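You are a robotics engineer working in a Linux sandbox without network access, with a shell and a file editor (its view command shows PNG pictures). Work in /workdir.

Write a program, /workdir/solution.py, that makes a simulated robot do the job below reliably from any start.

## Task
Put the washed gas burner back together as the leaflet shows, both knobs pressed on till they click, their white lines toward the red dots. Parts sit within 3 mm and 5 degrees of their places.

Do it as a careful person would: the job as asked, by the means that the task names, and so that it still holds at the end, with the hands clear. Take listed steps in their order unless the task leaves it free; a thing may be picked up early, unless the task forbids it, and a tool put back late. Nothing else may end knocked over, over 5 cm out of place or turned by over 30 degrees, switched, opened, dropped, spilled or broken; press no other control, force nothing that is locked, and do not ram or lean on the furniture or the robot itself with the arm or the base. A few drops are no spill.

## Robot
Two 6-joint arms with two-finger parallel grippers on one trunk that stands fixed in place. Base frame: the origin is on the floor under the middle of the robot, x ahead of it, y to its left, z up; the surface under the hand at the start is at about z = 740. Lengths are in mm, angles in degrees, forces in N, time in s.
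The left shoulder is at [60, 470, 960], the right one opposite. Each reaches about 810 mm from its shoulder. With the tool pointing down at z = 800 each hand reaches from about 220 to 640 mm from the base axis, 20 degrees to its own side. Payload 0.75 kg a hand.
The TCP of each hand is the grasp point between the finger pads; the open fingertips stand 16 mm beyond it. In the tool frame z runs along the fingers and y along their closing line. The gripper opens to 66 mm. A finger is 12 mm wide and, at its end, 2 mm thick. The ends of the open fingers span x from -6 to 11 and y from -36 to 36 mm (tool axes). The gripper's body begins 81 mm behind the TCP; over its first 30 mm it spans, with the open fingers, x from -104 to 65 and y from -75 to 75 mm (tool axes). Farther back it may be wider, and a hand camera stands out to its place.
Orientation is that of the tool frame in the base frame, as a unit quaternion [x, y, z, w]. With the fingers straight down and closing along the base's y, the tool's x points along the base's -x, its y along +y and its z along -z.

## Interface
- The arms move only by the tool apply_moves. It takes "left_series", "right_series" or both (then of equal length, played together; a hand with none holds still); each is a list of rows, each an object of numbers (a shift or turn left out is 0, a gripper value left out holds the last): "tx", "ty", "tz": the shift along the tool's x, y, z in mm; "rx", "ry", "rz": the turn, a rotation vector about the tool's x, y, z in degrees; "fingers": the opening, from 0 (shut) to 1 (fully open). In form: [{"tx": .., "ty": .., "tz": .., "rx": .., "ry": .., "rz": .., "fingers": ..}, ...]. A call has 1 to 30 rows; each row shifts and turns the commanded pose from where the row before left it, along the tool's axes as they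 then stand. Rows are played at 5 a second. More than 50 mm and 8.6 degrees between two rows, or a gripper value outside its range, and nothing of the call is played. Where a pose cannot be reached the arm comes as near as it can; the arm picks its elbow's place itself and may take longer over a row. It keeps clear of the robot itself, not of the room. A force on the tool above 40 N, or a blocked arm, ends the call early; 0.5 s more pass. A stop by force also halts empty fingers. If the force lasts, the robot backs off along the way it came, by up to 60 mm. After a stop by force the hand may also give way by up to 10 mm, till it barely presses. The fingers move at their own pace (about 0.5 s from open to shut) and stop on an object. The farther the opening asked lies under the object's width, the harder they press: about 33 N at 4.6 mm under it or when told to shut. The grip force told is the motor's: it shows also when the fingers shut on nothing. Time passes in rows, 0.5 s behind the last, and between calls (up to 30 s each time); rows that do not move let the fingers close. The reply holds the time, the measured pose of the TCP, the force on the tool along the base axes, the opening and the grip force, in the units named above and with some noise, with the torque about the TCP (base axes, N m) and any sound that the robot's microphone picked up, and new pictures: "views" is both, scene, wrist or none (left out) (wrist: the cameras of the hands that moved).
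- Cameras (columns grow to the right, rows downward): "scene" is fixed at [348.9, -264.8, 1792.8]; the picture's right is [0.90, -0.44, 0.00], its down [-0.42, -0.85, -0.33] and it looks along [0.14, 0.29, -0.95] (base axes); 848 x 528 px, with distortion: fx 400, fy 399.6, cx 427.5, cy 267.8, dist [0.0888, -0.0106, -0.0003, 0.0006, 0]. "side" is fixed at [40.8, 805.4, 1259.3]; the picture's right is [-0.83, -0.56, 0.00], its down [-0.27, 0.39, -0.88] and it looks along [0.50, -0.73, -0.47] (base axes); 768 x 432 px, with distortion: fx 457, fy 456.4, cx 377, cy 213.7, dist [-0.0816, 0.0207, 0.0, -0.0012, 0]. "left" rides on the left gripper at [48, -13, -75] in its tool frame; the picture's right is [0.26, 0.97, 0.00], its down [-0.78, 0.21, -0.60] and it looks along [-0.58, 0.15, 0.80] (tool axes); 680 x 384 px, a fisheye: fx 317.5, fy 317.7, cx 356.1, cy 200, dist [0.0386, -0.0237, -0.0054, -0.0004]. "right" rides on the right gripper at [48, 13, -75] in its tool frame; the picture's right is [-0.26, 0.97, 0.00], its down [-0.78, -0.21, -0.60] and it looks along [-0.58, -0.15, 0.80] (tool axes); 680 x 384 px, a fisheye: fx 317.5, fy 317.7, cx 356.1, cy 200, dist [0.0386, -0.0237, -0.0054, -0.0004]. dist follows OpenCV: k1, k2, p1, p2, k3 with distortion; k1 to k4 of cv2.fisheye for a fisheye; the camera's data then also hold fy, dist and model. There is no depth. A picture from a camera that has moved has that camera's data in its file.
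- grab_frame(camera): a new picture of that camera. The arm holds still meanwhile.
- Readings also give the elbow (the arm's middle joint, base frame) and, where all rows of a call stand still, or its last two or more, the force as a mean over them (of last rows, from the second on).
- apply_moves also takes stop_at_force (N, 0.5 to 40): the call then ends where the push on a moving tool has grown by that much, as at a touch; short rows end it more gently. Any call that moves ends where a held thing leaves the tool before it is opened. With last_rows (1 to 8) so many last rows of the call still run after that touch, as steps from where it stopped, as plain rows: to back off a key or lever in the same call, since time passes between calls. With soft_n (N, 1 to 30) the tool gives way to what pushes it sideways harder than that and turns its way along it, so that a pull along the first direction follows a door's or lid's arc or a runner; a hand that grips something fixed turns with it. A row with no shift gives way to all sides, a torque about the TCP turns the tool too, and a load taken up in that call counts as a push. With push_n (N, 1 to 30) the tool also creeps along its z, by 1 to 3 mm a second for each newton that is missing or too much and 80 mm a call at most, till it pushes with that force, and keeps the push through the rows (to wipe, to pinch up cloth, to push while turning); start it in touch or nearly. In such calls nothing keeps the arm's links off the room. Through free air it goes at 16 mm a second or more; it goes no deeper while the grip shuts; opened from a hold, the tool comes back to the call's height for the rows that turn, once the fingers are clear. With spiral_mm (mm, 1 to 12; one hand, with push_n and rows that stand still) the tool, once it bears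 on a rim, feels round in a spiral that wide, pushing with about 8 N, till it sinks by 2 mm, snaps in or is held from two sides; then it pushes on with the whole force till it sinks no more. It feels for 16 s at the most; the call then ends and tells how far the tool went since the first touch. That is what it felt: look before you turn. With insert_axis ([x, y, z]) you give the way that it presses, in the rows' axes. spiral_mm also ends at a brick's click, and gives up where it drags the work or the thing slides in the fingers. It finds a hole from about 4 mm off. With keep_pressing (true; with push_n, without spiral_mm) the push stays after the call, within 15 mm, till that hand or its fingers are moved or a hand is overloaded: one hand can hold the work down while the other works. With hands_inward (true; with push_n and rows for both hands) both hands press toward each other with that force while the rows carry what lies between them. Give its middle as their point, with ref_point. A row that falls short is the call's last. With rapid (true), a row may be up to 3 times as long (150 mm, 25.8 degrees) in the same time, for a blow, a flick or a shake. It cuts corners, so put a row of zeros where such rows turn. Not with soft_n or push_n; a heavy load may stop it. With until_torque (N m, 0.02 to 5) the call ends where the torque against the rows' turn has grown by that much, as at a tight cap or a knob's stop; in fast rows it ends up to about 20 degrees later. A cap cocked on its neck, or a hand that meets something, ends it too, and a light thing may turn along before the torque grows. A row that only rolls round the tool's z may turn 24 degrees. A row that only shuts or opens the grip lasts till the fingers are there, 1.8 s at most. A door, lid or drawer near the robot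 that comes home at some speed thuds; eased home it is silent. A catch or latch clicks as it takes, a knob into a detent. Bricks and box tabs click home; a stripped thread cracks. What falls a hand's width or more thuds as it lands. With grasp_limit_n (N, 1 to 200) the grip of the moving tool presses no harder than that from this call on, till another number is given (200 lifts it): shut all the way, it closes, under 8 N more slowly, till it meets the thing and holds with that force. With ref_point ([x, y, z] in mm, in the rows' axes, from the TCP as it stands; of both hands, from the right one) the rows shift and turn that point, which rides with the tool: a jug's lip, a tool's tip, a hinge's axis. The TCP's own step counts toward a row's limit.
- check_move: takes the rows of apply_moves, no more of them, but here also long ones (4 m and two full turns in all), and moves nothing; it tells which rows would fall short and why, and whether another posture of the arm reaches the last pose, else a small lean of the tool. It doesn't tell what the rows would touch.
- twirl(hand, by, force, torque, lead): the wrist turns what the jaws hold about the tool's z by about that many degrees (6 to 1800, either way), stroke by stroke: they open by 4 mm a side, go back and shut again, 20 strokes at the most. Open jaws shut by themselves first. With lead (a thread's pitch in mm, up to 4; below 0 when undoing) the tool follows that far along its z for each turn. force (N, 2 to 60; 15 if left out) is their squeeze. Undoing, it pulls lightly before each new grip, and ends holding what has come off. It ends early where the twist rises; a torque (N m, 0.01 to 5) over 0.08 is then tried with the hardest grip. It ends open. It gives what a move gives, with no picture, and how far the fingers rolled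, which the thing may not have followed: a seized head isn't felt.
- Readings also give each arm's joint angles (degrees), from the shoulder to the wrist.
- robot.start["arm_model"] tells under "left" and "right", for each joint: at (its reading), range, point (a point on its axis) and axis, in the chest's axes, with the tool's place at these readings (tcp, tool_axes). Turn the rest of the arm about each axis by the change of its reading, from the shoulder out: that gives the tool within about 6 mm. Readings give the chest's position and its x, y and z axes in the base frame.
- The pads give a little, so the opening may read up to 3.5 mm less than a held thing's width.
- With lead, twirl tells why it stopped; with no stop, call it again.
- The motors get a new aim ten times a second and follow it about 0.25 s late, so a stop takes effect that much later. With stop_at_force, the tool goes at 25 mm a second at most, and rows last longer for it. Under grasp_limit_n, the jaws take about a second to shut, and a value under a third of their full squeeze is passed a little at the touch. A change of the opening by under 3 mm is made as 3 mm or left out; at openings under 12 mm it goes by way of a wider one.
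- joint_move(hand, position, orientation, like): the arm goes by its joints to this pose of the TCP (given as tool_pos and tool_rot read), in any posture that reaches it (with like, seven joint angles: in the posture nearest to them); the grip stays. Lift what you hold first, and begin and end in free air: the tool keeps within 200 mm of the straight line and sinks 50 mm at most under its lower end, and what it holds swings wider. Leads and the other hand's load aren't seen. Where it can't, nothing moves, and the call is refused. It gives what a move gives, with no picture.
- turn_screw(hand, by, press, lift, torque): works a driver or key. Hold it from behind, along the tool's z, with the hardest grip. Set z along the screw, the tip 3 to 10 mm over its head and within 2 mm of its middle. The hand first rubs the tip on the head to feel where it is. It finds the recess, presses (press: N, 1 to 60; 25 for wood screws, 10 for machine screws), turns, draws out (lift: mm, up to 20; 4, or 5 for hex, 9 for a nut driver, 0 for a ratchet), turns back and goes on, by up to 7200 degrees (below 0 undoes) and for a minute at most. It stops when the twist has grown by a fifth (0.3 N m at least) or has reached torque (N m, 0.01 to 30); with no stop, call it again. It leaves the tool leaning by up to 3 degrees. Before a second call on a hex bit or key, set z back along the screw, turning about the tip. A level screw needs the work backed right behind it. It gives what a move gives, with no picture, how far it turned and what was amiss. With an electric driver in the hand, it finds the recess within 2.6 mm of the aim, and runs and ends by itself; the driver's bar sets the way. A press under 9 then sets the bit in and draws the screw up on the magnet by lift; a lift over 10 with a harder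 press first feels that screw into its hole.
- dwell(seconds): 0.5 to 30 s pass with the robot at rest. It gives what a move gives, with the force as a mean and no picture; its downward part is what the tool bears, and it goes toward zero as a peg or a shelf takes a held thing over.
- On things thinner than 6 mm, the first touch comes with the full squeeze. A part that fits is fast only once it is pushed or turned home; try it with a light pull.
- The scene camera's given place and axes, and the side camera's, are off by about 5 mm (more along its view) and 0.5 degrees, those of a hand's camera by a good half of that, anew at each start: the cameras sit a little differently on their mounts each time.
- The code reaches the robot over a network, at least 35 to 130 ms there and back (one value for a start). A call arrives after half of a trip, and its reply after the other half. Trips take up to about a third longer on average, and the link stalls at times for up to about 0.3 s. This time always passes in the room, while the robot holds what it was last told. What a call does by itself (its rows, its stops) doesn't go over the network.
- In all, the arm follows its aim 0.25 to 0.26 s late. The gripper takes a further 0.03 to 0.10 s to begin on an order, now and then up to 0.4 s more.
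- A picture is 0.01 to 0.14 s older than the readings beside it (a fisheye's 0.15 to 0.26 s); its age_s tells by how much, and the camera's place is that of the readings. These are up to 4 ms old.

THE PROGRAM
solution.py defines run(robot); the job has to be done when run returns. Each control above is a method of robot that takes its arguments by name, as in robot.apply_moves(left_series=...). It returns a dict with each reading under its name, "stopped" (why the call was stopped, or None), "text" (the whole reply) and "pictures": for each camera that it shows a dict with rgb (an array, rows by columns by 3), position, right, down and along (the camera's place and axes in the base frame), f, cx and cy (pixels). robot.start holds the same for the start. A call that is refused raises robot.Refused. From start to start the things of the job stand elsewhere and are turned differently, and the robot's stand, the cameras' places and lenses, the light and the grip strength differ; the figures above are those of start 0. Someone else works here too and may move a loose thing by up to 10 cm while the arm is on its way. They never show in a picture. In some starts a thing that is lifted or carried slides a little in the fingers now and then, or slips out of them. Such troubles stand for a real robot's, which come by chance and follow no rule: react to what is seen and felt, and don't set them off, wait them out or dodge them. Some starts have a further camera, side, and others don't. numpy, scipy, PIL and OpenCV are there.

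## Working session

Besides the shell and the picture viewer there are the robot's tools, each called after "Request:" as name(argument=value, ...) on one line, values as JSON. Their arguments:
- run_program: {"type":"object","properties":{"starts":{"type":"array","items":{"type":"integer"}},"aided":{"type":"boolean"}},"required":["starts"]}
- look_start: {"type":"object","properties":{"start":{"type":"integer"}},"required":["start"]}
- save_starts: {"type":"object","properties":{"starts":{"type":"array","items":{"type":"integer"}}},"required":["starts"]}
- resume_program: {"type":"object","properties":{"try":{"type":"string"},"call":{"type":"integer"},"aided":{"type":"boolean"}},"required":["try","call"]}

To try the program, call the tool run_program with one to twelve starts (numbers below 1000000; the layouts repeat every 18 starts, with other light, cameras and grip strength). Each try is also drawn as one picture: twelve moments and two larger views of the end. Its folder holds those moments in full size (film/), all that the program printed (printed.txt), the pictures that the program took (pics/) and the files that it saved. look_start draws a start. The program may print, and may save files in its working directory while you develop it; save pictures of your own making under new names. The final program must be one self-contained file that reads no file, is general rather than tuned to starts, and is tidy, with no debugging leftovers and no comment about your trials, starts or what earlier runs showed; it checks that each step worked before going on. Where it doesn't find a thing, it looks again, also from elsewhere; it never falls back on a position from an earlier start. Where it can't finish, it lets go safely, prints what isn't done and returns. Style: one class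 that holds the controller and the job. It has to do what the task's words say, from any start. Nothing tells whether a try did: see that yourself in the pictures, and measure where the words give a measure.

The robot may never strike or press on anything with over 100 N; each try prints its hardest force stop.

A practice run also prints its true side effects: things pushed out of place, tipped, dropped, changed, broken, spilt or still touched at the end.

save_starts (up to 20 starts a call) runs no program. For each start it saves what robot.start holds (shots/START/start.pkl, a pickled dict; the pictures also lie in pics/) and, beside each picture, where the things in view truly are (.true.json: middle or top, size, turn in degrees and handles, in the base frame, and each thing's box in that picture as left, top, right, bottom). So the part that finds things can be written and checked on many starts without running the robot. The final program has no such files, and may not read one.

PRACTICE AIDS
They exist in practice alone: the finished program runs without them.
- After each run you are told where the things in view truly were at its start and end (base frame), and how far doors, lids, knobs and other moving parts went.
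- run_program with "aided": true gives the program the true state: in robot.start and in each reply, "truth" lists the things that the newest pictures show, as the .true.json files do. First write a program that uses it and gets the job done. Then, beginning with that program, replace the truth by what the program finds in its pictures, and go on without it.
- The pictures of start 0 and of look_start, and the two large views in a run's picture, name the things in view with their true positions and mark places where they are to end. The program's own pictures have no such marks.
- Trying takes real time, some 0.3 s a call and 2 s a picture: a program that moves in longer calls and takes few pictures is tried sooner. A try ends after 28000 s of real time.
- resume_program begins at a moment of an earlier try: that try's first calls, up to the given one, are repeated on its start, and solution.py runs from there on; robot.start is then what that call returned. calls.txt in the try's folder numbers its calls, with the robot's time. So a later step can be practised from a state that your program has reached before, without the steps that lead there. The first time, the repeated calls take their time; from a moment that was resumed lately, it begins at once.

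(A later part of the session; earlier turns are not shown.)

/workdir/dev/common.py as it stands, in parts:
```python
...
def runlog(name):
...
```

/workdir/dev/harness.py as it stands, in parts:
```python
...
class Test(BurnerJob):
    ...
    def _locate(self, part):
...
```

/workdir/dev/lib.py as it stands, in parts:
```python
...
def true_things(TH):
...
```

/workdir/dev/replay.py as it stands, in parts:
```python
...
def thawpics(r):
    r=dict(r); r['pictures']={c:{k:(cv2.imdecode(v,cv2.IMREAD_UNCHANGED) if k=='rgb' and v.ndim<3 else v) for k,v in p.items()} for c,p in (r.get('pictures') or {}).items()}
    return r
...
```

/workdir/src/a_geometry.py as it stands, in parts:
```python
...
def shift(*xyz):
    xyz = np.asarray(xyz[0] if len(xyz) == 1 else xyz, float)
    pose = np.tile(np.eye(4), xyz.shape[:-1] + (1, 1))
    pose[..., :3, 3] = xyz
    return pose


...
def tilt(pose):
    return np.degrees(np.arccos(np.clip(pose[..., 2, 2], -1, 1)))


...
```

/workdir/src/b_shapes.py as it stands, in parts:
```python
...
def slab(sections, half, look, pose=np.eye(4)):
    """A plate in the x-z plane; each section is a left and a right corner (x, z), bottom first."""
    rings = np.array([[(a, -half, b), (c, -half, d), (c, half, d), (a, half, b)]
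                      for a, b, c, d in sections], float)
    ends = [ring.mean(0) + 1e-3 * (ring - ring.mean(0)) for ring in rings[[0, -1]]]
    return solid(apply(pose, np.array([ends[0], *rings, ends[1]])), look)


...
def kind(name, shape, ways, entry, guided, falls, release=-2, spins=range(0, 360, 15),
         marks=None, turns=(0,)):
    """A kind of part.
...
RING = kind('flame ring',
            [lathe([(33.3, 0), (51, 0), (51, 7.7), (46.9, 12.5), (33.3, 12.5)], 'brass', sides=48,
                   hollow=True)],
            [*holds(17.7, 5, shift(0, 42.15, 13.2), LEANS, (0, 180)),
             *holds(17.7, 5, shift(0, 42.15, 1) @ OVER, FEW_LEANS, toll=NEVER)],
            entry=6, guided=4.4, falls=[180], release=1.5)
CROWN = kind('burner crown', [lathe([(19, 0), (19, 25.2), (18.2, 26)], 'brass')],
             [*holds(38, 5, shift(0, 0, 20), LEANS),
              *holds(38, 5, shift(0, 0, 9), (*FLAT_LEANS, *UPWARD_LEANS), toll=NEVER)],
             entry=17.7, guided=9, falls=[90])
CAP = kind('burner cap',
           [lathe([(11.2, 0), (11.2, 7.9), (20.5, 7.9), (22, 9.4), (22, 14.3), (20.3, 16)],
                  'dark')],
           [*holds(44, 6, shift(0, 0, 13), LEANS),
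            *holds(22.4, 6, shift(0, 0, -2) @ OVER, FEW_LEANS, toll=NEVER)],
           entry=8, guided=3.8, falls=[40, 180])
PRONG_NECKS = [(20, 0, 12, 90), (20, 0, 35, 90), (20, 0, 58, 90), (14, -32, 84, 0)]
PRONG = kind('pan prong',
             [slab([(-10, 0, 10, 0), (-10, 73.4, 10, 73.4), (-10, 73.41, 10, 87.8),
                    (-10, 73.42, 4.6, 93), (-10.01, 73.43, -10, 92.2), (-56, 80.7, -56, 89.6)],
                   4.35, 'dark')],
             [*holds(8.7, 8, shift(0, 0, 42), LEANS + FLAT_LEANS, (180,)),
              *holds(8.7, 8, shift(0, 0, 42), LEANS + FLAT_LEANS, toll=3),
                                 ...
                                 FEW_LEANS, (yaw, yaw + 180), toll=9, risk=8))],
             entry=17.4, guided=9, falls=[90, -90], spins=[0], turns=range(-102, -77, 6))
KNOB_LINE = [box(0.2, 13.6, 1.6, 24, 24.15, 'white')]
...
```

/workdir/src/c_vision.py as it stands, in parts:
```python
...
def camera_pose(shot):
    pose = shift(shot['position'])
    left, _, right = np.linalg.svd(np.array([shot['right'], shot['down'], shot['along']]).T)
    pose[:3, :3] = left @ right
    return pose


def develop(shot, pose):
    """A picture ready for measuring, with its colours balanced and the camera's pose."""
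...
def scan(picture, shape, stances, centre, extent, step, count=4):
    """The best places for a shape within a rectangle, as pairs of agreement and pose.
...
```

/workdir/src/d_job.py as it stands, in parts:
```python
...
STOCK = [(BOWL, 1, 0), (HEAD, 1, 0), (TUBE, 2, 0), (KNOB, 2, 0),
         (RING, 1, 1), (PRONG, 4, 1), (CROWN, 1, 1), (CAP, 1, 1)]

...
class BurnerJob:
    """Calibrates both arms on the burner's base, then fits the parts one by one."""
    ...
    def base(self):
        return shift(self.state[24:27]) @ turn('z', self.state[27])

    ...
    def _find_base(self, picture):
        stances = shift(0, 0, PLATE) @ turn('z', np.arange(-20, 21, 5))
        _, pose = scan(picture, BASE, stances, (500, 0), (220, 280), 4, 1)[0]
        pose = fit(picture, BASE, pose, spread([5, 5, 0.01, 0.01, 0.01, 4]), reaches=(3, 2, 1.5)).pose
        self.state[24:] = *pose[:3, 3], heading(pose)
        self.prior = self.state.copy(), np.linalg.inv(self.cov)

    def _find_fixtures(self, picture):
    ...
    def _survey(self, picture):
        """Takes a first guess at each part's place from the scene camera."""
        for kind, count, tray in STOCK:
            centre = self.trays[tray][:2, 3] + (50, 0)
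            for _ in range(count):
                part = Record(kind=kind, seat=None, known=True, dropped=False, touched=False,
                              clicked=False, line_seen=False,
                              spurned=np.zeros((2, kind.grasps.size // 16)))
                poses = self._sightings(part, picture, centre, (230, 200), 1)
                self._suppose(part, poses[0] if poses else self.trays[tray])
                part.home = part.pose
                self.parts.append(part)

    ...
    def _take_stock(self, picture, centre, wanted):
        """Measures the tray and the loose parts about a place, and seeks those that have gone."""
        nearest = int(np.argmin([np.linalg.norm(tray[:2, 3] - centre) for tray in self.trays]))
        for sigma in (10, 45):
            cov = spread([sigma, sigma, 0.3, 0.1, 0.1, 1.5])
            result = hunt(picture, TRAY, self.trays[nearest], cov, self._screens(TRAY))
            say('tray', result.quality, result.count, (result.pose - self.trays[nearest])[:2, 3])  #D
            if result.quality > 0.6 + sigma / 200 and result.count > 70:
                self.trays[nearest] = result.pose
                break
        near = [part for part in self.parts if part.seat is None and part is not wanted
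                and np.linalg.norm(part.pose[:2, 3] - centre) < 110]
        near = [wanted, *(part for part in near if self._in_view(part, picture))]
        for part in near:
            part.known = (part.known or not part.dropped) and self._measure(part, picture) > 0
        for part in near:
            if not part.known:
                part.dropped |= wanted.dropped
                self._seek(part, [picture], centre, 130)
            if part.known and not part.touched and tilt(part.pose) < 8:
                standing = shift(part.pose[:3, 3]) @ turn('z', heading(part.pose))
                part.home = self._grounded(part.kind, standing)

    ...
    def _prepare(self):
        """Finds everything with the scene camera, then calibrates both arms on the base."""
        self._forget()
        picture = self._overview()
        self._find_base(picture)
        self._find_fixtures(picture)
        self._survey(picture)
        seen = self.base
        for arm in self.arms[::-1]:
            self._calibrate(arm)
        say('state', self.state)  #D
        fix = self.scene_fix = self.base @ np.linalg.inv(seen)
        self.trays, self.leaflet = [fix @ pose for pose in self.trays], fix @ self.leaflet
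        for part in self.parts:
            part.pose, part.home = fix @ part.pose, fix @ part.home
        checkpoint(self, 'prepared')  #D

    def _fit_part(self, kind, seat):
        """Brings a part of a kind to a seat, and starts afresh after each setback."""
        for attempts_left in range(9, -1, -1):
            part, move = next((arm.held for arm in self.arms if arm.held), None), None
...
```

View /workdir/v/f.png

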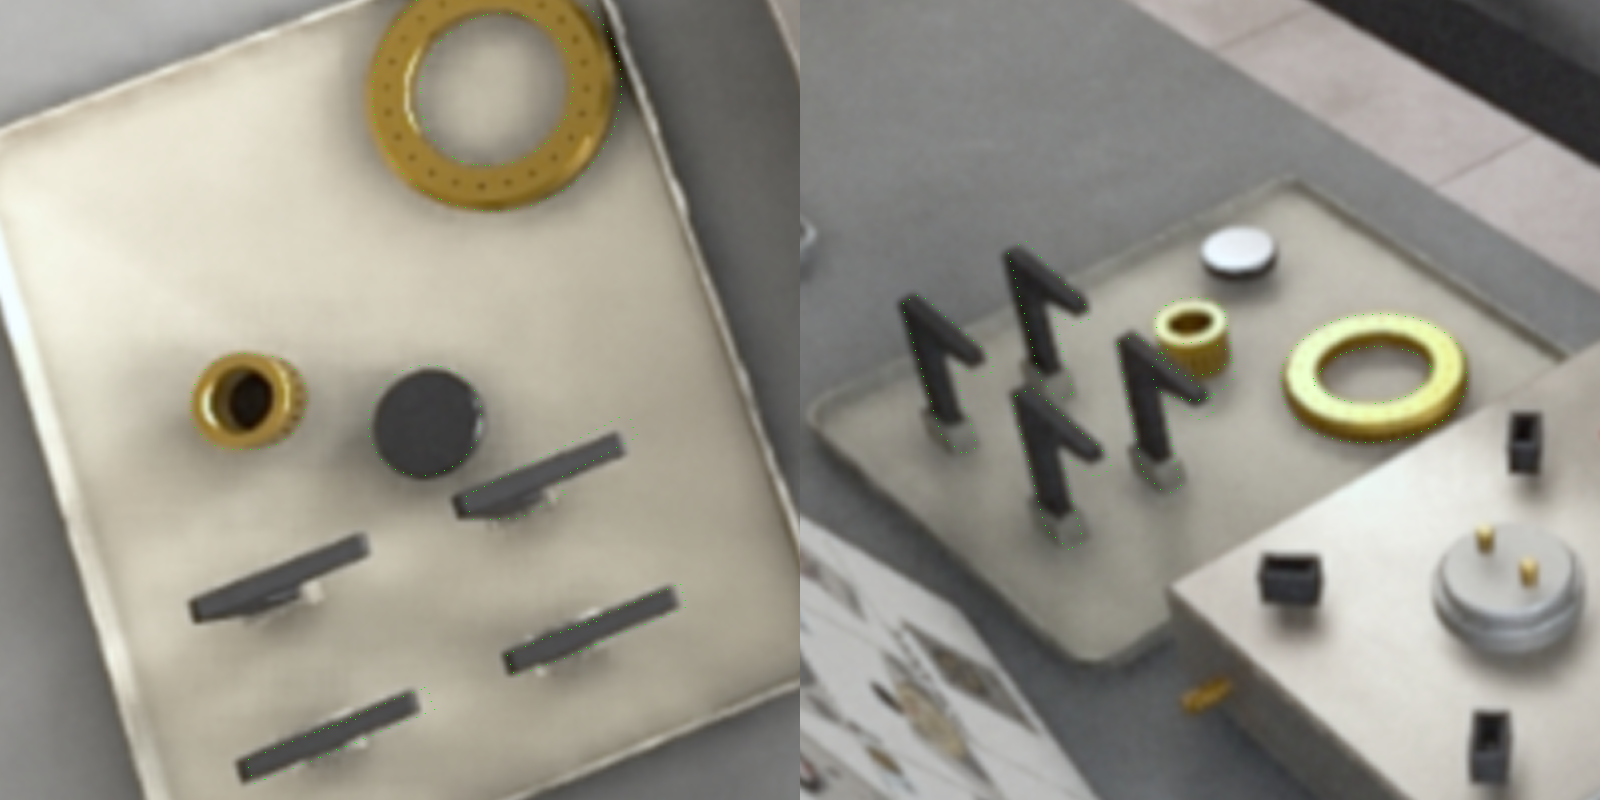

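```bash
cd /workdir; python - <<'E'
import re
p='src/b_shapes.py'; s=open(p).read()
s=s.replace("""PRONG = kind('pan prong',
             [slab([(-10, 0, 10, 0), (-10, 73.4, 10, 73.4), (-10, 73.41, 10, 87.8),
                    (-10, 73.42, 4.6, 93), (-10.01, 73.43, -10, 92.2), (-56, 80.7, -56, 89.6)],
                   4.35, 'dark')],
""","""PRONG_TOP = [(-10, 73.4, 10, 73.4), (-10, 73.41, 10, 87.8), (-10, 73.42, 4.6, 93),
             (-10.01, 73.43, -10, 92.2), (-56, 80.7, -56, 89.6)]
PRONG = kind('pan prong', [slab([(-10, 0, 10, 0), *PRONG_TOP], 4.35, 'dark')],
""")
s=s.replace("""spins=[0], turns=range(-102, -77, 6))""","""spins=[0], turns=range(-102, -77, 6),
             marks=[slab([(-10, 19, 10, 19), *PRONG_TOP], 4.35, 'dark')])""")
open(p,'w').write(s)
E
dev/x <<'E'
class R: pass
for run in sorted(os.listdir('/workdir/runs')):
    if run[:3] not in ('019',): continue
    L=runlog(run)
    n=next((n for n,(a,k,r) in enumerate(L) if a=='grab_frame' and k['camera']=='scene'),None)
    r=R(); r.start=thawpics(L[0][2]); J=BurnerJob(r); B,TH=true_things(L[n][2]['truth'])
    s=thawpics(L[n][2])['pictures']['scene']; pic=develop(s,camera_pose(s))
    J._find_base(pic); J._find_fixtures(pic)
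    print(run,[(round(float(m),2),*p[:2,3].round().astype(int).tolist()) for m,p in scan(pic,PRONG.marks,shift(0,0,744)@PRONG.upright,J.trays[1][:2,3]+(50,0),(230,200),3,6)])
E
```

```text
019_start0 [(1.0, 635, -216), (1.0, 635, -315), (1.0, 575, -315), (1.0, 575, -216), (0.55, 350, -243), (0.55, 350, -207)]
019_start12 [(1.0, 505, -249), (0.98, 568, -249), (0.97, 568, -147), (0.96, 508, -147), (0.51, 589, -111), (0.5, 694, -54)]
019_start13 [(0.99, 586, -424), (0.99, 586, -325), (0.86, 526, -424), (0.77, 637, -439), (0.75, 526, -322), (0.47, 664, -166)]
019_start2 [(0.99, 599, -413), (0.97, 662, -314), (0.96, 659, -413), (0.94, 599, -311), (0.47, 365, -443), (0.46, 815, -320)]
019_start3 [(0.99, 559, -348), (0.97, 505, -246), (0.96, 565, -249), (0.95, 502, -345), (0.55, 277, -228), (0.55, 274, -273)]
019_start5 [(1.0, 568, -233), (1.0, 568, -335), (0.99, 628, -335), (0.97, 628, -233), (0.52, 334, -236), (0.52, 334, -293)]
019_start7 [(0.99, 588, -256), (0.98, 528, -253), (0.96, 591, -154), (0.95, 531, -154), (0.44, 327, 8), (0.42, 642, -76)]
019_start9 [(0.95, 500, -450), (0.92, 503, -348), (0.9, 560, -453), (0.86, 563, -351), (0.51, 608, -453), (0.5, 611, -486)]
```

```bash
cd /workdir; python - <<'E'
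p='src/d_job.py'; s=open(p).read()
s=s.replace("""         (RING, 1, 1), (PRONG, 4, 1), (CROWN, 1, 1), (CAP, 1, 1)]""","""         (PRONG, 4, 1), (RING, 1, 1), (CROWN, 1, 1), (CAP, 1, 1)]""")
s=s.replace("""                              clicked=False, line_seen=False,
""","""                              inspected=False, clicked=False, line_seen=False,
""")
s=s.replace("""            if part.known and not part.touched and tilt(part.pose) < 8:
""","""            part.inspected |= part.known
            if part.known and not part.touched and tilt(part.pose) < 8:
""")
s=s.replace("""        \"\"\"Finds everything with the scene camera, then calibrates both arms on the base.\"\"\"
""","""        \"\"\"Finds everything from afar, calibrates both arms, then inspects the parts from close by.\"\"\"
""")
s=s.replace("""            part.pose, part.home = fix @ part.pose, fix @ part.home
""","""            part.pose, part.home = fix @ part.pose, fix @ part.home
        for part in self.parts:
            with suppress(Setback):
                if not part.inspected:
                    self._locate(part)
""")
open(p,'w').write(s)
E
python dev/build.py dev dev/harness.py
```

```text
dev 1860 lines
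```

Request:
run_program(starts=[1,4,6,8,10,11,13,14,15,16], aided=true)

```text
start 1: the program ran to its end; ended at 2237 s after 1298 calls; force stops 1, the hardest at 43 N; side effects: none; picture: runs/020_start1/film.png
truly, at the start (base frame, mm): boiling ring middle [467.0, 96.0, 791.0], turned -93.0 degrees; drip bowl middle [510.0, 370.0, 752.0], turned -90.0 degrees; mixer tube middle [331.0, 425.0, 755.0], turned 106.0 degrees; mixer tube middle [626.0, 351.0, 751.0], turned 173.0 degrees; burner head middle [326.0, 303.0, 770.0], turned -179.0 degrees; flame ring middle [405.0, -163.0, 750.0], turned -174.0 degrees; burner crown middle [443.0, -257.0, 757.0], turned 173.0 degrees; burner cap middle [326.0, -273.0, 752.0], turned 3.0 degrees; pan prong middle [508.0, -134.0, 790.0], turned -93.0 degrees; pan prong middle [567.0, -137.0, 790.0], turned -93.0 degrees; pan prong middle [502.0, -234.0, 790.0], turned -93.0 degrees; pan prong middle [562.0, -237.0, 790.0], turned -93.0 degrees; gas knob middle [349.0, 500.0, 756.0], turned 43.0 degrees; gas knob middle [407.0, 475.0, 756.0], turned -90.0 degrees; cream bowl tray middle [450.0, 400.0, 746.0], turned -90.0 degrees; cream prong tray middle [450.0, -191.0, 751.0], turned -93.0 degrees
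truly, at the end (base frame, mm): boiling ring middle [467.0, 96.0, 791.0], turned -93.0 degrees; drip bowl middle [486.0, 95.0, 819.0], turned -162.0 degrees; mixer tube middle [485.0, 80.0, 841.0], turned -40.0 degrees; mixer tube middle [487.0, 110.0, 841.0], turned -131.0 degrees; burner head middle [486.0, 96.0, 848.0], turned -168.0 degrees; flame ring middle [486.0, 96.0, 864.0], turned -107.0 degrees; burner crown middle [486.0, 96.0, 870.0], turned -75.0 degrees; burner cap middle [486.0, 97.0, 884.0], turned 160.0 degrees; pan prong middle [534.0, 41.0, 855.0], turned -48.0 degrees; pan prong middle [436.0, 152.0, 856.0], turned 132.0 degrees; pan prong middle [431.0, 47.0, 855.0], turned -138.0 degrees; pan prong middle [540.0, 143.0, 855.0], turned 42.0 degrees; gas knob middle [345.0, 48.0, 822.0], turned -95.0 degrees; gas knob middle [351.0, 158.0, 822.0], turned -92.0 degrees; cream bowl tray middle [450.0, 400.0, 746.0], turned -90.0 degrees; new cartridge middle [585.0, -660.0, 764.0], turned -90.0 degrees
The burner is assembled.

start 4: the program ran to its end; ended at 3312 s after 803 calls; force stops 0; side effects: none; picture: runs/020_start4/film.png
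truly, at the start (base frame, mm): boiling ring middle [475.0, 111.0, 791.0], turned -88.0 degrees; drip bowl middle [560.0, 370.0, 752.0], turned -90.0 degrees; mixer tube middle [540.0, 495.0, 755.0], turned -90.0 degrees; mixer tube middle [587.0, 512.0, 755.0], turned 14.0 degrees; burner head middle [415.0, 304.0, 770.0], turned -178.0 degrees; flame ring middle [435.0, -145.0, 750.0], turned 155.0 degrees; burner crown middle [503.0, -264.0, 757.0], turned -128.0 degrees; burner cap middle [357.0, -264.0, 753.0], turned 59.0 degrees; pan prong middle [549.0, -147.0, 790.0], turned -85.0 degrees; pan prong middle [609.0, -142.0, 790.0], turned -85.0 degrees; pan prong middle [557.0, -247.0, 790.0], turned -85.0 degrees; pan prong middle [617.0, -242.0, 790.0], turned -85.0 degrees; gas knob middle [440.0, 421.0, 756.0], turned 7.0 degrees; gas knob middle [457.0, 475.0, 756.0], turned -90.0 degrees; cream prong tray middle [499.0, -211.0, 751.0], turned -85.0 degrees; cream bowl tray middle [500.0, 400.0, 746.0], turned -90.0 degrees
truly, at the end (base frame, mm): boiling ring middle [475.0, 111.0, 791.0], turned -88.0 degrees; drip bowl middle [494.0, 112.0, 819.0], turned -91.0 degrees; mixer tube middle [495.0, 96.0, 841.0], turned 100.0 degrees; mixer tube middle [743.0, 725.0, 745.0], turned 90.0 degrees; burner head middle [407.0, 358.0, 770.0], turned -179.0 degrees; flame ring middle [435.0, -145.0, 750.0], turned 155.0 degrees; burner crown middle [503.0, -264.0, 757.0], turned -128.0 degrees; burner cap middle [357.0, -264.0, 753.0], turned 59.0 degrees; pan prong middle [549.0, -147.0, 790.0], turned -85.0 degrees; pan prong middle [609.0, -142.0, 790.0], turned -85.0 degrees; pan prong middle [557.0, -247.0, 790.0], turned -85.0 degrees; pan prong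 middle [617.0, -242.0, 790.0], turned -85.0 degrees; gas knob middle [440.0, 421.0, 756.0], turned 7.0 degrees; gas knob middle [457.0, 475.0, 756.0], turned -90.0 degrees; cream bowl tray middle [500.0, 400.0, 746.0], turned -90.0 degrees; new cartridge middle [635.0, -660.0, 764.0], turned -90.0 degrees
on.py", line 1818, in _locate
    super()._locate(part)
    ~~~~~~~~~~~~~~~^^^^^^
  File "solution.py", line 1367, in _locate
    picture, centre = self._look_at(part, pose, sight), middle(kind, pose)[:2]
                      ~~~~~~~~~~~~~^^^^^^^^^^^^^^^^^^^
  File "solution.py", line 1084, in _look_at
    return self._look(arm)
           ~~~~~~~~~~^^^^^
  File "solution.py", line 1045, in _look
    shot = self.robot.grab_frame(camera=arm.name)['pictures'][arm.name]
           ~~~~~~~~~~~~~~~~~~~~~^^^^^^^^^^^^^^^^^
  File "solution.py", line 1757, in call
    if s.clock > LIMIT: raise TimeoutError('dev limit')
                        ^^^^^^^^^^^^^^^^^^^^^^^^^^^^^^^
TimeoutError: dev limit

start 6: the program ran to its end; ended at 1479 s after 940 calls; force stops 0; side effects: none; picture: runs/020_start6/film.png
truly, at the start (base frame, mm): boiling ring middle [470.0, -47.0, 791.0], turned -92.0 degrees; drip bowl middle [526.0, 225.0, 752.0], turned -12.0 degrees; mixer tube middle [329.0, 289.0, 755.0], turned -115.0 degrees; mixer tube middle [538.0, 343.0, 755.0], turned -92.0 degrees; burner head middle [343.0, 200.0, 770.0], turned -92.0 degrees; flame ring middle [393.0, -275.0, 750.0], turned -94.0 degrees; burner crown middle [461.0, -424.0, 757.0], turned 176.0 degrees; burner cap middle [376.0, -401.0, 752.0], turned -176.0 degrees; pan prong middle [505.0, -270.0, 790.0], turned -90.0 degrees; pan prong middle [565.0, -270.0, 790.0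], turned -90.0 degrees; pan prong middle [505.0, -370.0, 790.0], turned -90.0 degrees; pan prong middle [565.0, -370.0, 790.0], turned -90.0 degrees; gas knob middle [322.0, 331.0, 756.0], turned -92.0 degrees; gas knob middle [394.0, 328.0, 756.0], turned -92.0 degrees; cream bowl tray middle [435.0, 252.0, 746.0], turned -92.0 degrees
truly, at the end (base frame, mm): boiling ring middle [470.0, -48.0, 791.0], turned -92.0 degrees; drip bowl middle [490.0, -48.0, 819.0], turned 58.0 degrees; mixer tube middle [490.0, -33.0, 841.0], turned 7.0 degrees; mixer tube middle [489.0, -63.0, 841.0], turned 7.0 degrees; burner head middle [490.0, -48.0, 848.0], turned 116.0 degrees; flame ring middle [489.0, -49.0, 864.0], turned -154.0 degrees; burner crown middle [490.0, -48.0, 870.0], turned 176.0 degrees; burner cap middle [491.0, -48.0, 884.0], turned -48.0 degrees; pan prong middle [540.0, -101.0, 855.0], turned -47.0 degrees; pan prong middle [438.0, 6.0, 856.0], turned 133.0 degrees; pan prong middle [542.0, 2.0, 855.0], turned 43.0 degrees; pan prong middle [436.0, -99.0, 856.0], turned -137.0 degrees; gas knob middle [353.0, 11.0, 822.0], turned -91.0 degrees; gas knob middle [350.0, -99.0, 822.0], turned -92.0 degrees; spray rose middle [590.0, -655.0, 754.0], turned -90.0 degrees; swirl ring middle [590.0, -730.0, 754.0], turned -90.0 degrees
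The burner is assembled.

start 8: the program ran to its end; ended at 3300 s after 1436 calls; force stops 0; side effects: burner knob0 on the floor; picture: runs/020_start8/film.png
truly, at the start (base frame, mm): boiling ring middle [465.0, 55.0, 791.0], turned -93.0 degrees; drip bowl middle [510.0, 320.0, 752.0], turned -90.0 degrees; mixer tube middle [490.0, 445.0, 755.0], turned -90.0 degrees; mixer tube middle [697.0, 283.0, 751.0], turned -140.0 degrees; burner head middle [339.0, 279.0, 770.0], turned -123.0 degrees; flame ring middle [401.0, -223.0, 750.0], turned 81.0 degrees; burner crown middle [437.0, -326.0, 757.0], turned -85.0 degrees; burner cap middle [352.0, -333.0, 752.0], turned -85.0 degrees; pan prong middle [506.0, -186.0, 790.0], turned -85.0 degrees; pan prong middle [566.0, -181.0, 790.0], turned -85.0 degrees; pan prong middle [514.0, -285.0, 790.0], turned -85.0 degrees; pan prong middle [574.0, -281.0, 790.0], turned -85.0 degrees; gas knob middle [335.0, 425.0, 756.0], turned -90.0 degrees; gas knob middle [407.0, 425.0, 756.0], turned -90.0 degrees; cream bowl tray middle [450.0, 350.0, 746.0], turned -90.0 degrees; cream prong tray middle [456.0, -249.0, 751.0], turned -85.0 degrees
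truly, at the end (base frame, mm): boiling ring middle [465.0, 55.0, 791.0], turned -93.0 degrees; drip bowl middle [484.0, 53.0, 819.0], turned -98.0 degrees; mixer tube middle [483.0, 38.0, 841.0], turned -70.0 degrees; mixer tube middle [792.0, 331.0, 747.0], turned -65.0 degrees; burner head middle [485.0, 54.0, 848.0], turned 16.0 degrees; flame ring middle [485.0, 54.0, 864.0], turned -133.0 degrees; burner crown middle [485.0, 54.0, 870.0], turned -126.0 degrees; burner cap middle [485.0, 55.0, 884.0], turned 54.0 degrees; pan prong middle [533.0, -1.0, 856.0], turned -47.0 degrees; pan prong middle [435.0, 107.0, 855.0], turned 132.0 degrees; pan prong middle [429.0, 3.0, 856.0], turned -139.0 degrees; pan prong middle [540.0, 104.0, 856.0], turned 42.0 degrees; gas knob middle [-630.0, 1084.0, 17.0], turned -69.0 degrees; gas knob middle [343.0, 6.0, 822.0], turned -93.0 degrees; new cartridge middle [585.0, -710.0, 764.0], turned -90.0 degrees; swirl ring middle [590.0, -630.0, 754.0], turned -90.0 degrees
FAILED mixer tube no grasp takes the mixer tube to its place
   ~~~~~~~~~~~~^^^^^^^^^^^^^^^^^^^^^^^^^
  File "solution.py", line 969, in _travel
    self._follow(arm, np.clip(np.vstack(path), LOWEST_JOINTS - 4, HIGHEST_JOINTS + 2), opening)
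    ~~~~~~~~~~~~^^^^^^^^^^^^^^^^^^^^^^^^^^^^^^^^^^^^^^^^^^^^^^^^^^^^^^^^^^^^^^^^^^^^^^^^^^^^^^^
  File "solution.py", line 888, in _follow
    self._play(arm, commands, opening)
    ~~~~~~~~~~^^^^^^^^^^^^^^^^^^^^^^^^
  File "solution.py", line 844, in _play
    reply = self.robot.apply_moves(**{arm.name + '_series': rows[first:first + 30]})
  File "solution.py", line 1757, in call
    if s.clock > LIMIT: raise TimeoutError('dev limit')
                        ^^^^^^^^^^^^^^^^^^^^^^^^^^^^^^^
TimeoutError: dev limit

start 10: the program ran to its end; ended at 1604 s after 999 calls; force stops 0; side effects: none; picture: runs/020_start10/film.png
truly, at the start (base frame, mm): boiling ring middle [450.0, -32.0, 791.0], turned -92.0 degrees; drip bowl middle [504.0, 220.0, 752.0], turned -91.0 degrees; mixer tube middle [486.0, 346.0, 755.0], turned -91.0 degrees; mixer tube middle [709.0, 258.0, 751.0], turned 172.0 degrees; burner head middle [320.0, 224.0, 770.0], turned 161.0 degrees; flame ring middle [427.0, -291.0, 750.0], turned -65.0 degrees; burner crown middle [317.0, -361.0, 757.0], turned -47.0 degrees; burner cap middle [414.0, -410.0, 752.0], turned -39.0 degrees; pan prong middle [512.0, -308.0, 790.0], turned -92.0 degrees; pan prong middle [572.0, -309.0, 790.0], turned -92.0 degrees; pan prong middle [510.0, -408.0, 790.0], turned -92.0 degrees; pan prong middle [570.0, -409.0, 790.0], turned -92.0 degrees; gas knob middle [330.0, 328.0, 756.0], turned -91.0 degrees; gas knob middle [391.0, 326.0, 756.0], turned 92.0 degrees; cream bowl tray middle [444.0, 251.0, 746.0], turned -91.0 degrees; cream prong tray middle [456.0, -366.0, 751.0], turned -92.0 degrees
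truly, at the end (base frame, mm): boiling ring middle [450.0, -32.0, 791.0], turned -92.0 degrees; drip bowl middle [470.0, -33.0, 819.0], turned 11.0 degrees; mixer tube middle [469.0, -48.0, 841.0], turned -70.0 degrees; mixer tube middle [470.0, -17.0, 841.0], turned 65.0 degrees; burner head middle [469.0, -32.0, 848.0], turned -63.0 degrees; flame ring middle [469.0, -33.0, 864.0], turned 9.0 degrees; burner crown middle [470.0, -32.0, 870.0], turned -124.0 degrees; burner cap middle [470.0, -32.0, 884.0], turned 139.0 degrees; pan prong middle [519.0, -86.0, 855.0], turned -47.0 degrees; pan prong middle [419.0, 21.0, 856.0], turned 132.0 degrees; pan prong middle [523.0, 18.0, 856.0], turned 42.0 degrees; pan prong middle [416.0, -83.0, 856.0], turned -137.0 degrees; gas knob middle [333.0, 27.0, 822.0], turned -91.0 degrees; gas knob middle [329.0, -83.0, 822.0], turned -91.0 degrees; spray rose middle [590.0, -655.0, 754.0], turned -90.0 degrees; cream prong tray middle [455.0, -366.0, 751.0], turned -92.0 degrees
The burner is assembled.

start 11: the program ran to its end; ended at 3302 s after 1249 calls; force stops 0; side effects: none; picture: runs/020_start11/film.png
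truly, at the start (base frame, mm): boiling ring middle [568.0, 65.0, 791.0], turned -89.0 degrees; drip bowl middle [624.0, 315.0, 752.0], turned -90.0 degrees; mixer tube middle [480.0, 370.0, 755.0], turned 26.0 degrees; mixer tube middle [637.0, 442.0, 755.0], turned -170.0 degrees; burner head middle [474.0, 290.0, 770.0], turned -90.0 degrees; flame ring middle [455.0, -194.0, 750.0], turned -100.0 degrees; burner crown middle [536.0, -315.0, 757.0], turned -164.0 degrees; burner cap middle [450.0, -309.0, 752.0], turned -20.0 degrees; pan prong middle [616.0, -181.0, 790.0], turned -96.0 degrees; pan prong middle [676.0, -188.0, 790.0], turned -96.0 degrees; pan prong middle [605.0, -281.0, 790.0], turned -96.0 degrees; pan prong middle [665.0, -288.0, 790.0], turned -96.0 degrees; gas knob middle [429.0, 443.0, 756.0], turned -144.0 degrees; gas knob middle [573.0, 444.0, 756.0], turned -19.0 degrees; cream bowl tray middle [564.0, 345.0, 746.0], turned -90.0 degrees; cream prong tray middle [555.0, -234.0, 751.0], turned -96.0 degrees
truly, at the end (base frame, mm): boiling ring middle [568.0, 65.0, 791.0], turned -89.0 degrees; drip bowl middle [586.0, 65.0, 819.0], turned -86.0 degrees; mixer tube middle [586.0, 51.0, 841.0], turned 172.0 degrees; mixer tube middle [587.0, 80.0, 841.0], turned 130.0 degrees; burner head middle [587.0, 66.0, 848.0], turned 120.0 degrees; flame ring middle [586.0, 66.0, 864.0], turned -21.0 degrees; burner crown middle [587.0, 66.0, 870.0], turned -180.0 degrees; burner cap middle [587.0, 67.0, 884.0], turned -55.0 degrees; pan prong middle [640.0, 14.0, 856.0], turned -44.0 degrees; pan prong middle [675.0, -188.0, 789.0], turned -96.0 degrees; pan prong middle [536.0, 14.0, 855.0], turned -134.0 degrees; pan prong middle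 [655.0, -233.0, 755.0], turned -89.0 degrees; gas knob middle [429.0, 443.0, 756.0], turned -144.0 degrees; gas knob middle [573.0, 444.0, 756.0], turned -19.0 degrees
     ^^^^^^^^^^^^^^^^^^^^^^^^^^^^^^^^^^^
  File "solution.py", line 969, in _travel
    self._follow(arm, np.clip(np.vstack(path), LOWEST_JOINTS - 4, HIGHEST_JOINTS + 2), opening)
    ~~~~~~~~~~~~^^^^^^^^^^^^^^^^^^^^^^^^^^^^^^^^^^^^^^^^^^^^^^^^^^^^^^^^^^^^^^^^^^^^^^^^^^^^^^^
  File "solution.py", line 888, in _follow
    self._play(arm, commands, opening)
    ~~~~~~~~~~^^^^^^^^^^^^^^^^^^^^^^^^
  File "solution.py", line 844, in _play
    reply = self.robot.apply_moves(**{arm.name + '_series': rows[first:first + 30]})
  File "solution.py", line 1757, in call
    if s.clock > LIMIT: raise TimeoutError('dev limit')
                        ^^^^^^^^^^^^^^^^^^^^^^^^^^^^^^^
TimeoutError: dev limit

start 13: the program ran to its end; ended at 2301 s after 1324 calls; force stops 0; side effects: none; picture: runs/020_start13/film.png
truly, at the start (base frame, mm): boiling ring middle [461.0, -37.0, 791.0], turned -88.0 degrees; drip bowl middle [506.0, 223.0, 752.0], turned -88.0 degrees; mixer tube middle [483.0, 347.0, 755.0], turned -88.0 degrees; mixer tube middle [582.0, 322.0, 755.0], turned 89.0 degrees; burner head middle [325.0, 208.0, 770.0], turned 12.0 degrees; flame ring middle [361.0, -278.0, 750.0], turned -66.0 degrees; burner crown middle [449.0, -406.0, 757.0], turned 138.0 degrees; burner cap middle [484.0, -342.0, 752.0], turned -2.0 degrees; pan prong middle [524.0, -294.0, 790.0], turned -90.0 degrees; pan prong middle [584.0, -293.0, 790.0], turned -90.0 degrees; pan prong middle [525.0, -394.0, 790.0], turned -90.0 degrees; pan prong middle [585.0, -393.0, 790.0], turned -90.0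 degrees; gas knob middle [356.0, 316.0, 756.0], turned -37.0 degrees; gas knob middle [435.0, 347.0, 756.0], turned 6.0 degrees; cream bowl tray middle [446.0, 251.0, 746.0], turned -88.0 degrees; cream prong tray middle [470.0, -354.0, 751.0], turned -90.0 degrees
truly, at the end (base frame, mm): boiling ring middle [461.0, -37.0, 791.0], turned -88.0 degrees; drip bowl middle [480.0, -37.0, 819.0], turned -39.0 degrees; mixer tube middle [481.0, -52.0, 841.0], turned 69.0 degrees; mixer tube middle [480.0, -22.0, 841.0], turned -156.0 degrees; burner head middle [480.0, -36.0, 848.0], turned 150.0 degrees; flame ring middle [480.0, -37.0, 864.0], turned 72.0 degrees; burner crown middle [481.0, -36.0, 870.0], turned -113.0 degrees; burner cap middle [481.0, -36.0, 884.0], turned -3.0 degrees; pan prong middle [407.0, -358.0, 749.0], turned -118.0 degrees; pan prong middle [427.0, 13.0, 855.0], turned 137.0 degrees; pan prong middle [430.0, -91.0, 856.0], turned -133.0 degrees; pan prong middle [531.0, 17.0, 856.0], turned 47.0 degrees; gas knob middle [344.0, -96.0, 822.0], turned -87.0 degrees; gas knob middle [340.0, 14.0, 822.0], turned -88.0 degrees; spray rose middle [590.0, -655.0, 754.0], turned -90.0 degrees; swirl ring middle [590.0, -730.0, 754.0], turned -90.0 degrees
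FAILED pan prong no grasp takes the pan prong to its place
Stopped because the fingers did not close on the pan prong. Not fitted: pan prong.

start 14: the program ran to its end; ended at 1761 s after 1069 calls; force stops 16, the hardest at 40 N; side effects: burner knob0 is still touched; picture: runs/020_start14/film.png
truly, at the start (base frame, mm): boiling ring middle [422.0, 133.0, 791.0], turned -90.0 degrees; drip bowl middle [510.0, 370.0, 752.0], turned -90.0 degrees; mixer tube middle [332.0, 291.0, 755.0], turned 25.0 degrees; mixer tube middle [628.0, 429.0, 751.0], turned -130.0 degrees; burner head middle [322.0, 385.0, 770.0], turned -100.0 degrees; flame ring middle [434.0, -99.0, 750.0], turned -166.0 degrees; burner crown middle [437.0, -227.0, 757.0], turned -63.0 degrees; burner cap middle [335.0, -221.0, 752.0], turned 144.0 degrees; pan prong middle [523.0, -121.0, 790.0], turned -91.0 degrees; pan prong middle [583.0, -122.0, 790.0], turned -91.0 degrees; pan prong middle [522.0, -221.0, 790.0], turned -91.0 degrees; pan prong middle [582.0, -222.0, 790.0], turned -91.0 degrees; gas knob middle [335.0, 475.0, 756.0], turned -90.0 degrees; gas knob middle [401.0, 486.0, 756.0], turned -136.0 degrees; cream bowl tray middle [450.0, 400.0, 746.0], turned -90.0 degrees; cream prong tray middle [467.0, -180.0, 751.0], turned -91.0 degrees
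truly, at the end (base frame, mm): boiling ring middle [420.0, 130.0, 791.0], turned -88.0 degrees; drip bowl middle [439.0, 130.0, 819.0], turned -92.0 degrees; mixer tube middle [440.0, 116.0, 841.0], turned 84.0 degrees; mixer tube middle [439.0, 146.0, 841.0], turned -6.0 degrees; burner head middle [439.0, 131.0, 848.0], turned -121.0 degrees; flame ring middle [439.0, 132.0, 864.0], turned -75.0 degrees; burner crown middle [439.0, 132.0, 870.0], turned -3.0 degrees; burner cap middle [439.0, 132.0, 884.0], turned 28.0 degrees; pan prong middle [493.0, 80.0, 856.0], turned -43.0 degrees; pan prong middle [386.0, 181.0, 855.0], turned 137.0 degrees; pan prong middle [488.0, 184.0, 855.0], turned 47.0 degrees; pan prong middle [387.0, 77.0, 856.0], turned -133.0 degrees; gas knob middle [299.0, 182.0, 822.0], turned -94.0 degrees; gas knob middle [302.0, 72.0, 822.0], turned -88.0 degrees; cream bowl tray middle [449.0, 400.0, 746.0], turned -90.0 degrees; cream prong tray middle [469.0, -179.0, 751.0], turned -90.0 degrees
FAILED knob the right arm was halted (stopped in row 5 (right hand): the force on the tool passed its limit at 40 N (the readings are from after the stop); the commanded pose is now the measured one)
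Stopped because the right arm was halted (stopped in row 5 (right hand): the force on the tool passed its limit at 40 N (the readings are from after the stop); the commanded pose is now the measured one). Not fitted: pan prong.

start 15: the program ran to its end; ended at 3302 s after 1356 calls; force stops 0; side effects: none; picture: runs/020_start15/film.png
truly, at the start (base frame, mm): boiling ring middle [443.0, 55.0, 791.0], turned -85.0 degrees; drip bowl middle [513.0, 306.0, 752.0], turned -91.0 degrees; mixer tube middle [412.0, 360.0, 755.0], turned -6.0 degrees; mixer tube middle [657.0, 373.0, 751.0], turned 4.0 degrees; burner head middle [362.0, 283.0, 770.0], turned -91.0 degrees; flame ring middle [378.0, -156.0, 750.0], turned 77.0 degrees; burner crown middle [442.0, -323.0, 757.0], turned -118.0 degrees; burner cap middle [322.0, -330.0, 752.0], turned 26.0 degrees; pan prong middle [505.0, -170.0, 790.0], turned -90.0 degrees; pan prong middle [565.0, -170.0, 790.0], turned -90.0 degrees; pan prong middle [505.0, -270.0, 790.0], turned -90.0 degrees; pan prong middle [565.0, -270.0, 790.0], turned -90.0 degrees; gas knob middle [343.0, 386.0, 756.0], turned 55.0 degrees; gas knob middle [448.0, 424.0, 756.0], turned -95.0 degrees; cream prong tray middle [450.0, -230.0, 751.0], turned -90.0 degrees; cream bowl tray middle [453.0, 337.0, 746.0], turned -91.0 degrees
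truly, at the end (base frame, mm): boiling ring middle [443.0, 55.0, 791.0], turned -85.0 degrees; drip bowl middle [462.0, 55.0, 819.0], turned -42.0 degrees; mixer tube middle [464.0, 41.0, 841.0], turned 14.0 degrees; burner head middle [463.0, 56.0, 848.0], turned 34.0 degrees; flame ring middle [462.0, 56.0, 864.0], turned 141.0 degrees; burner crown middle [463.0, 57.0, 870.0], turned -11.0 degrees; burner cap middle [463.0, 58.0, 884.0], turned -148.0 degrees; pan prong middle [519.0, -159.0, 777.0], turned -66.0 degrees; pan prong middle [510.0, 112.0, 856.0], turned 49.0 degrees; pan prong middle [415.0, 1.0, 856.0], turned -130.0 degrees; pan prong middle [519.0, 9.0, 856.0], turned -40.0 degrees; gas knob middle [343.0, 384.0, 756.0], turned 55.0 degrees; gas knob middle [448.0, 422.0, 756.0], turned -95.0 degrees; cream bowl tray middle [454.0, 334.0, 746.0], turned -91.0 degrees; new cartridge middle [585.0, -710.0, 764.0], turned -90.0 degrees; swirl ring middle [590.0, -630.0, 754.0], turned -90.0 degrees
on.py", line 1818, in _locate
    super()._locate(part)
    ~~~~~~~~~~~~~~~^^^^^^
  File "solution.py", line 1367, in _locate
    picture, centre = self._look_at(part, pose, sight), middle(kind, pose)[:2]
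                      ~~~~~~~~~~~~~^^^^^^^^^^^^^^^^^^^
  File "solution.py", line 1084, in _look_at
    return self._look(arm)
           ~~~~~~~~~~^^^^^
  File "solution.py", line 1045, in _look
    shot = self.robot.grab_frame(camera=arm.name)['pictures'][arm.name]
           ~~~~~~~~~~~~~~~~~~~~~^^^^^^^^^^^^^^^^^
  File "solution.py", line 1757, in call
    if s.clock > LIMIT: raise TimeoutError('dev limit')
                        ^^^^^^^^^^^^^^^^^^^^^^^^^^^^^^^
TimeoutError: dev limit

start 16: the program ran to its end; ended at 1532 s after 909 calls; force stops 0; side effects: none; picture: runs/020_start16/film.png
truly, at the start (base frame, mm): boiling ring middle [430.0, 58.0, 791.0], turned -82.0 degrees; drip bowl middle [513.0, 311.0, 752.0], turned -13.0 degrees; mixer tube middle [487.0, 449.0, 755.0], turned -94.0 degrees; mixer tube middle [623.0, 479.0, 751.0], turned -65.0 degrees; burner head middle [319.0, 330.0, 770.0], turned 87.0 degrees; flame ring middle [419.0, -187.0, 750.0], turned -68.0 degrees; burner crown middle [409.0, -303.0, 757.0], turned -47.0 degrees; burner cap middle [321.0, -332.0, 752.0], turned 118.0 degrees; pan prong middle [508.0, -200.0, 790.0], turned -91.0 degrees; pan prong middle [568.0, -201.0, 790.0], turned -91.0 degrees; pan prong middle [506.0, -300.0, 790.0], turned -91.0 degrees; pan prong middle [565.0, -301.0, 790.0], turned -91.0 degrees; gas knob middle [309.0, 450.0, 756.0], turned -148.0 degrees; gas knob middle [437.0, 438.0, 756.0], turned -12.0 degrees; cream bowl tray middle [441.0, 357.0, 746.0], turned -94.0 degrees; cream prong tray middle [451.0, -258.0, 751.0], turned -91.0 degrees
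truly, at the end (base frame, mm): boiling ring middle [430.0, 58.0, 791.0], turned -82.0 degrees; drip bowl middle [450.0, 60.0, 819.0], turned 28.0 degrees; mixer tube middle [451.0, 46.0, 841.0], turned 30.0 degrees; mixer tube middle [447.0, 75.0, 841.0], turned 91.0 degrees; burner head middle [449.0, 61.0, 848.0], turned -4.0 degrees; flame ring middle [450.0, 61.0, 864.0], turned -119.0 degrees; burner crown middle [450.0, 61.0, 870.0], turned 96.0 degrees; burner cap middle [450.0, 62.0, 884.0], turned 23.0 degrees; pan prong middle [509.0, 15.0, 856.0], turned -37.0 degrees; pan prong middle [391.0, 105.0, 855.0], turned 143.0 degrees; pan prong middle [405.0, 3.0, 856.0], turned -127.0 degrees; pan prong middle [493.0, 118.0, 855.0], turned 53.0 degrees; gas knob middle [305.0, 96.0, 822.0], turned -82.0 degrees; gas knob middle [320.0, -13.0, 822.0], turned -82.0 degrees; swirl ring middle [590.0, -630.0, 754.0], turned -90.0 degrees; new cartridge middle [585.0, -710.0, 764.0], turned -90.0 degrees
The burner is assembled.
```

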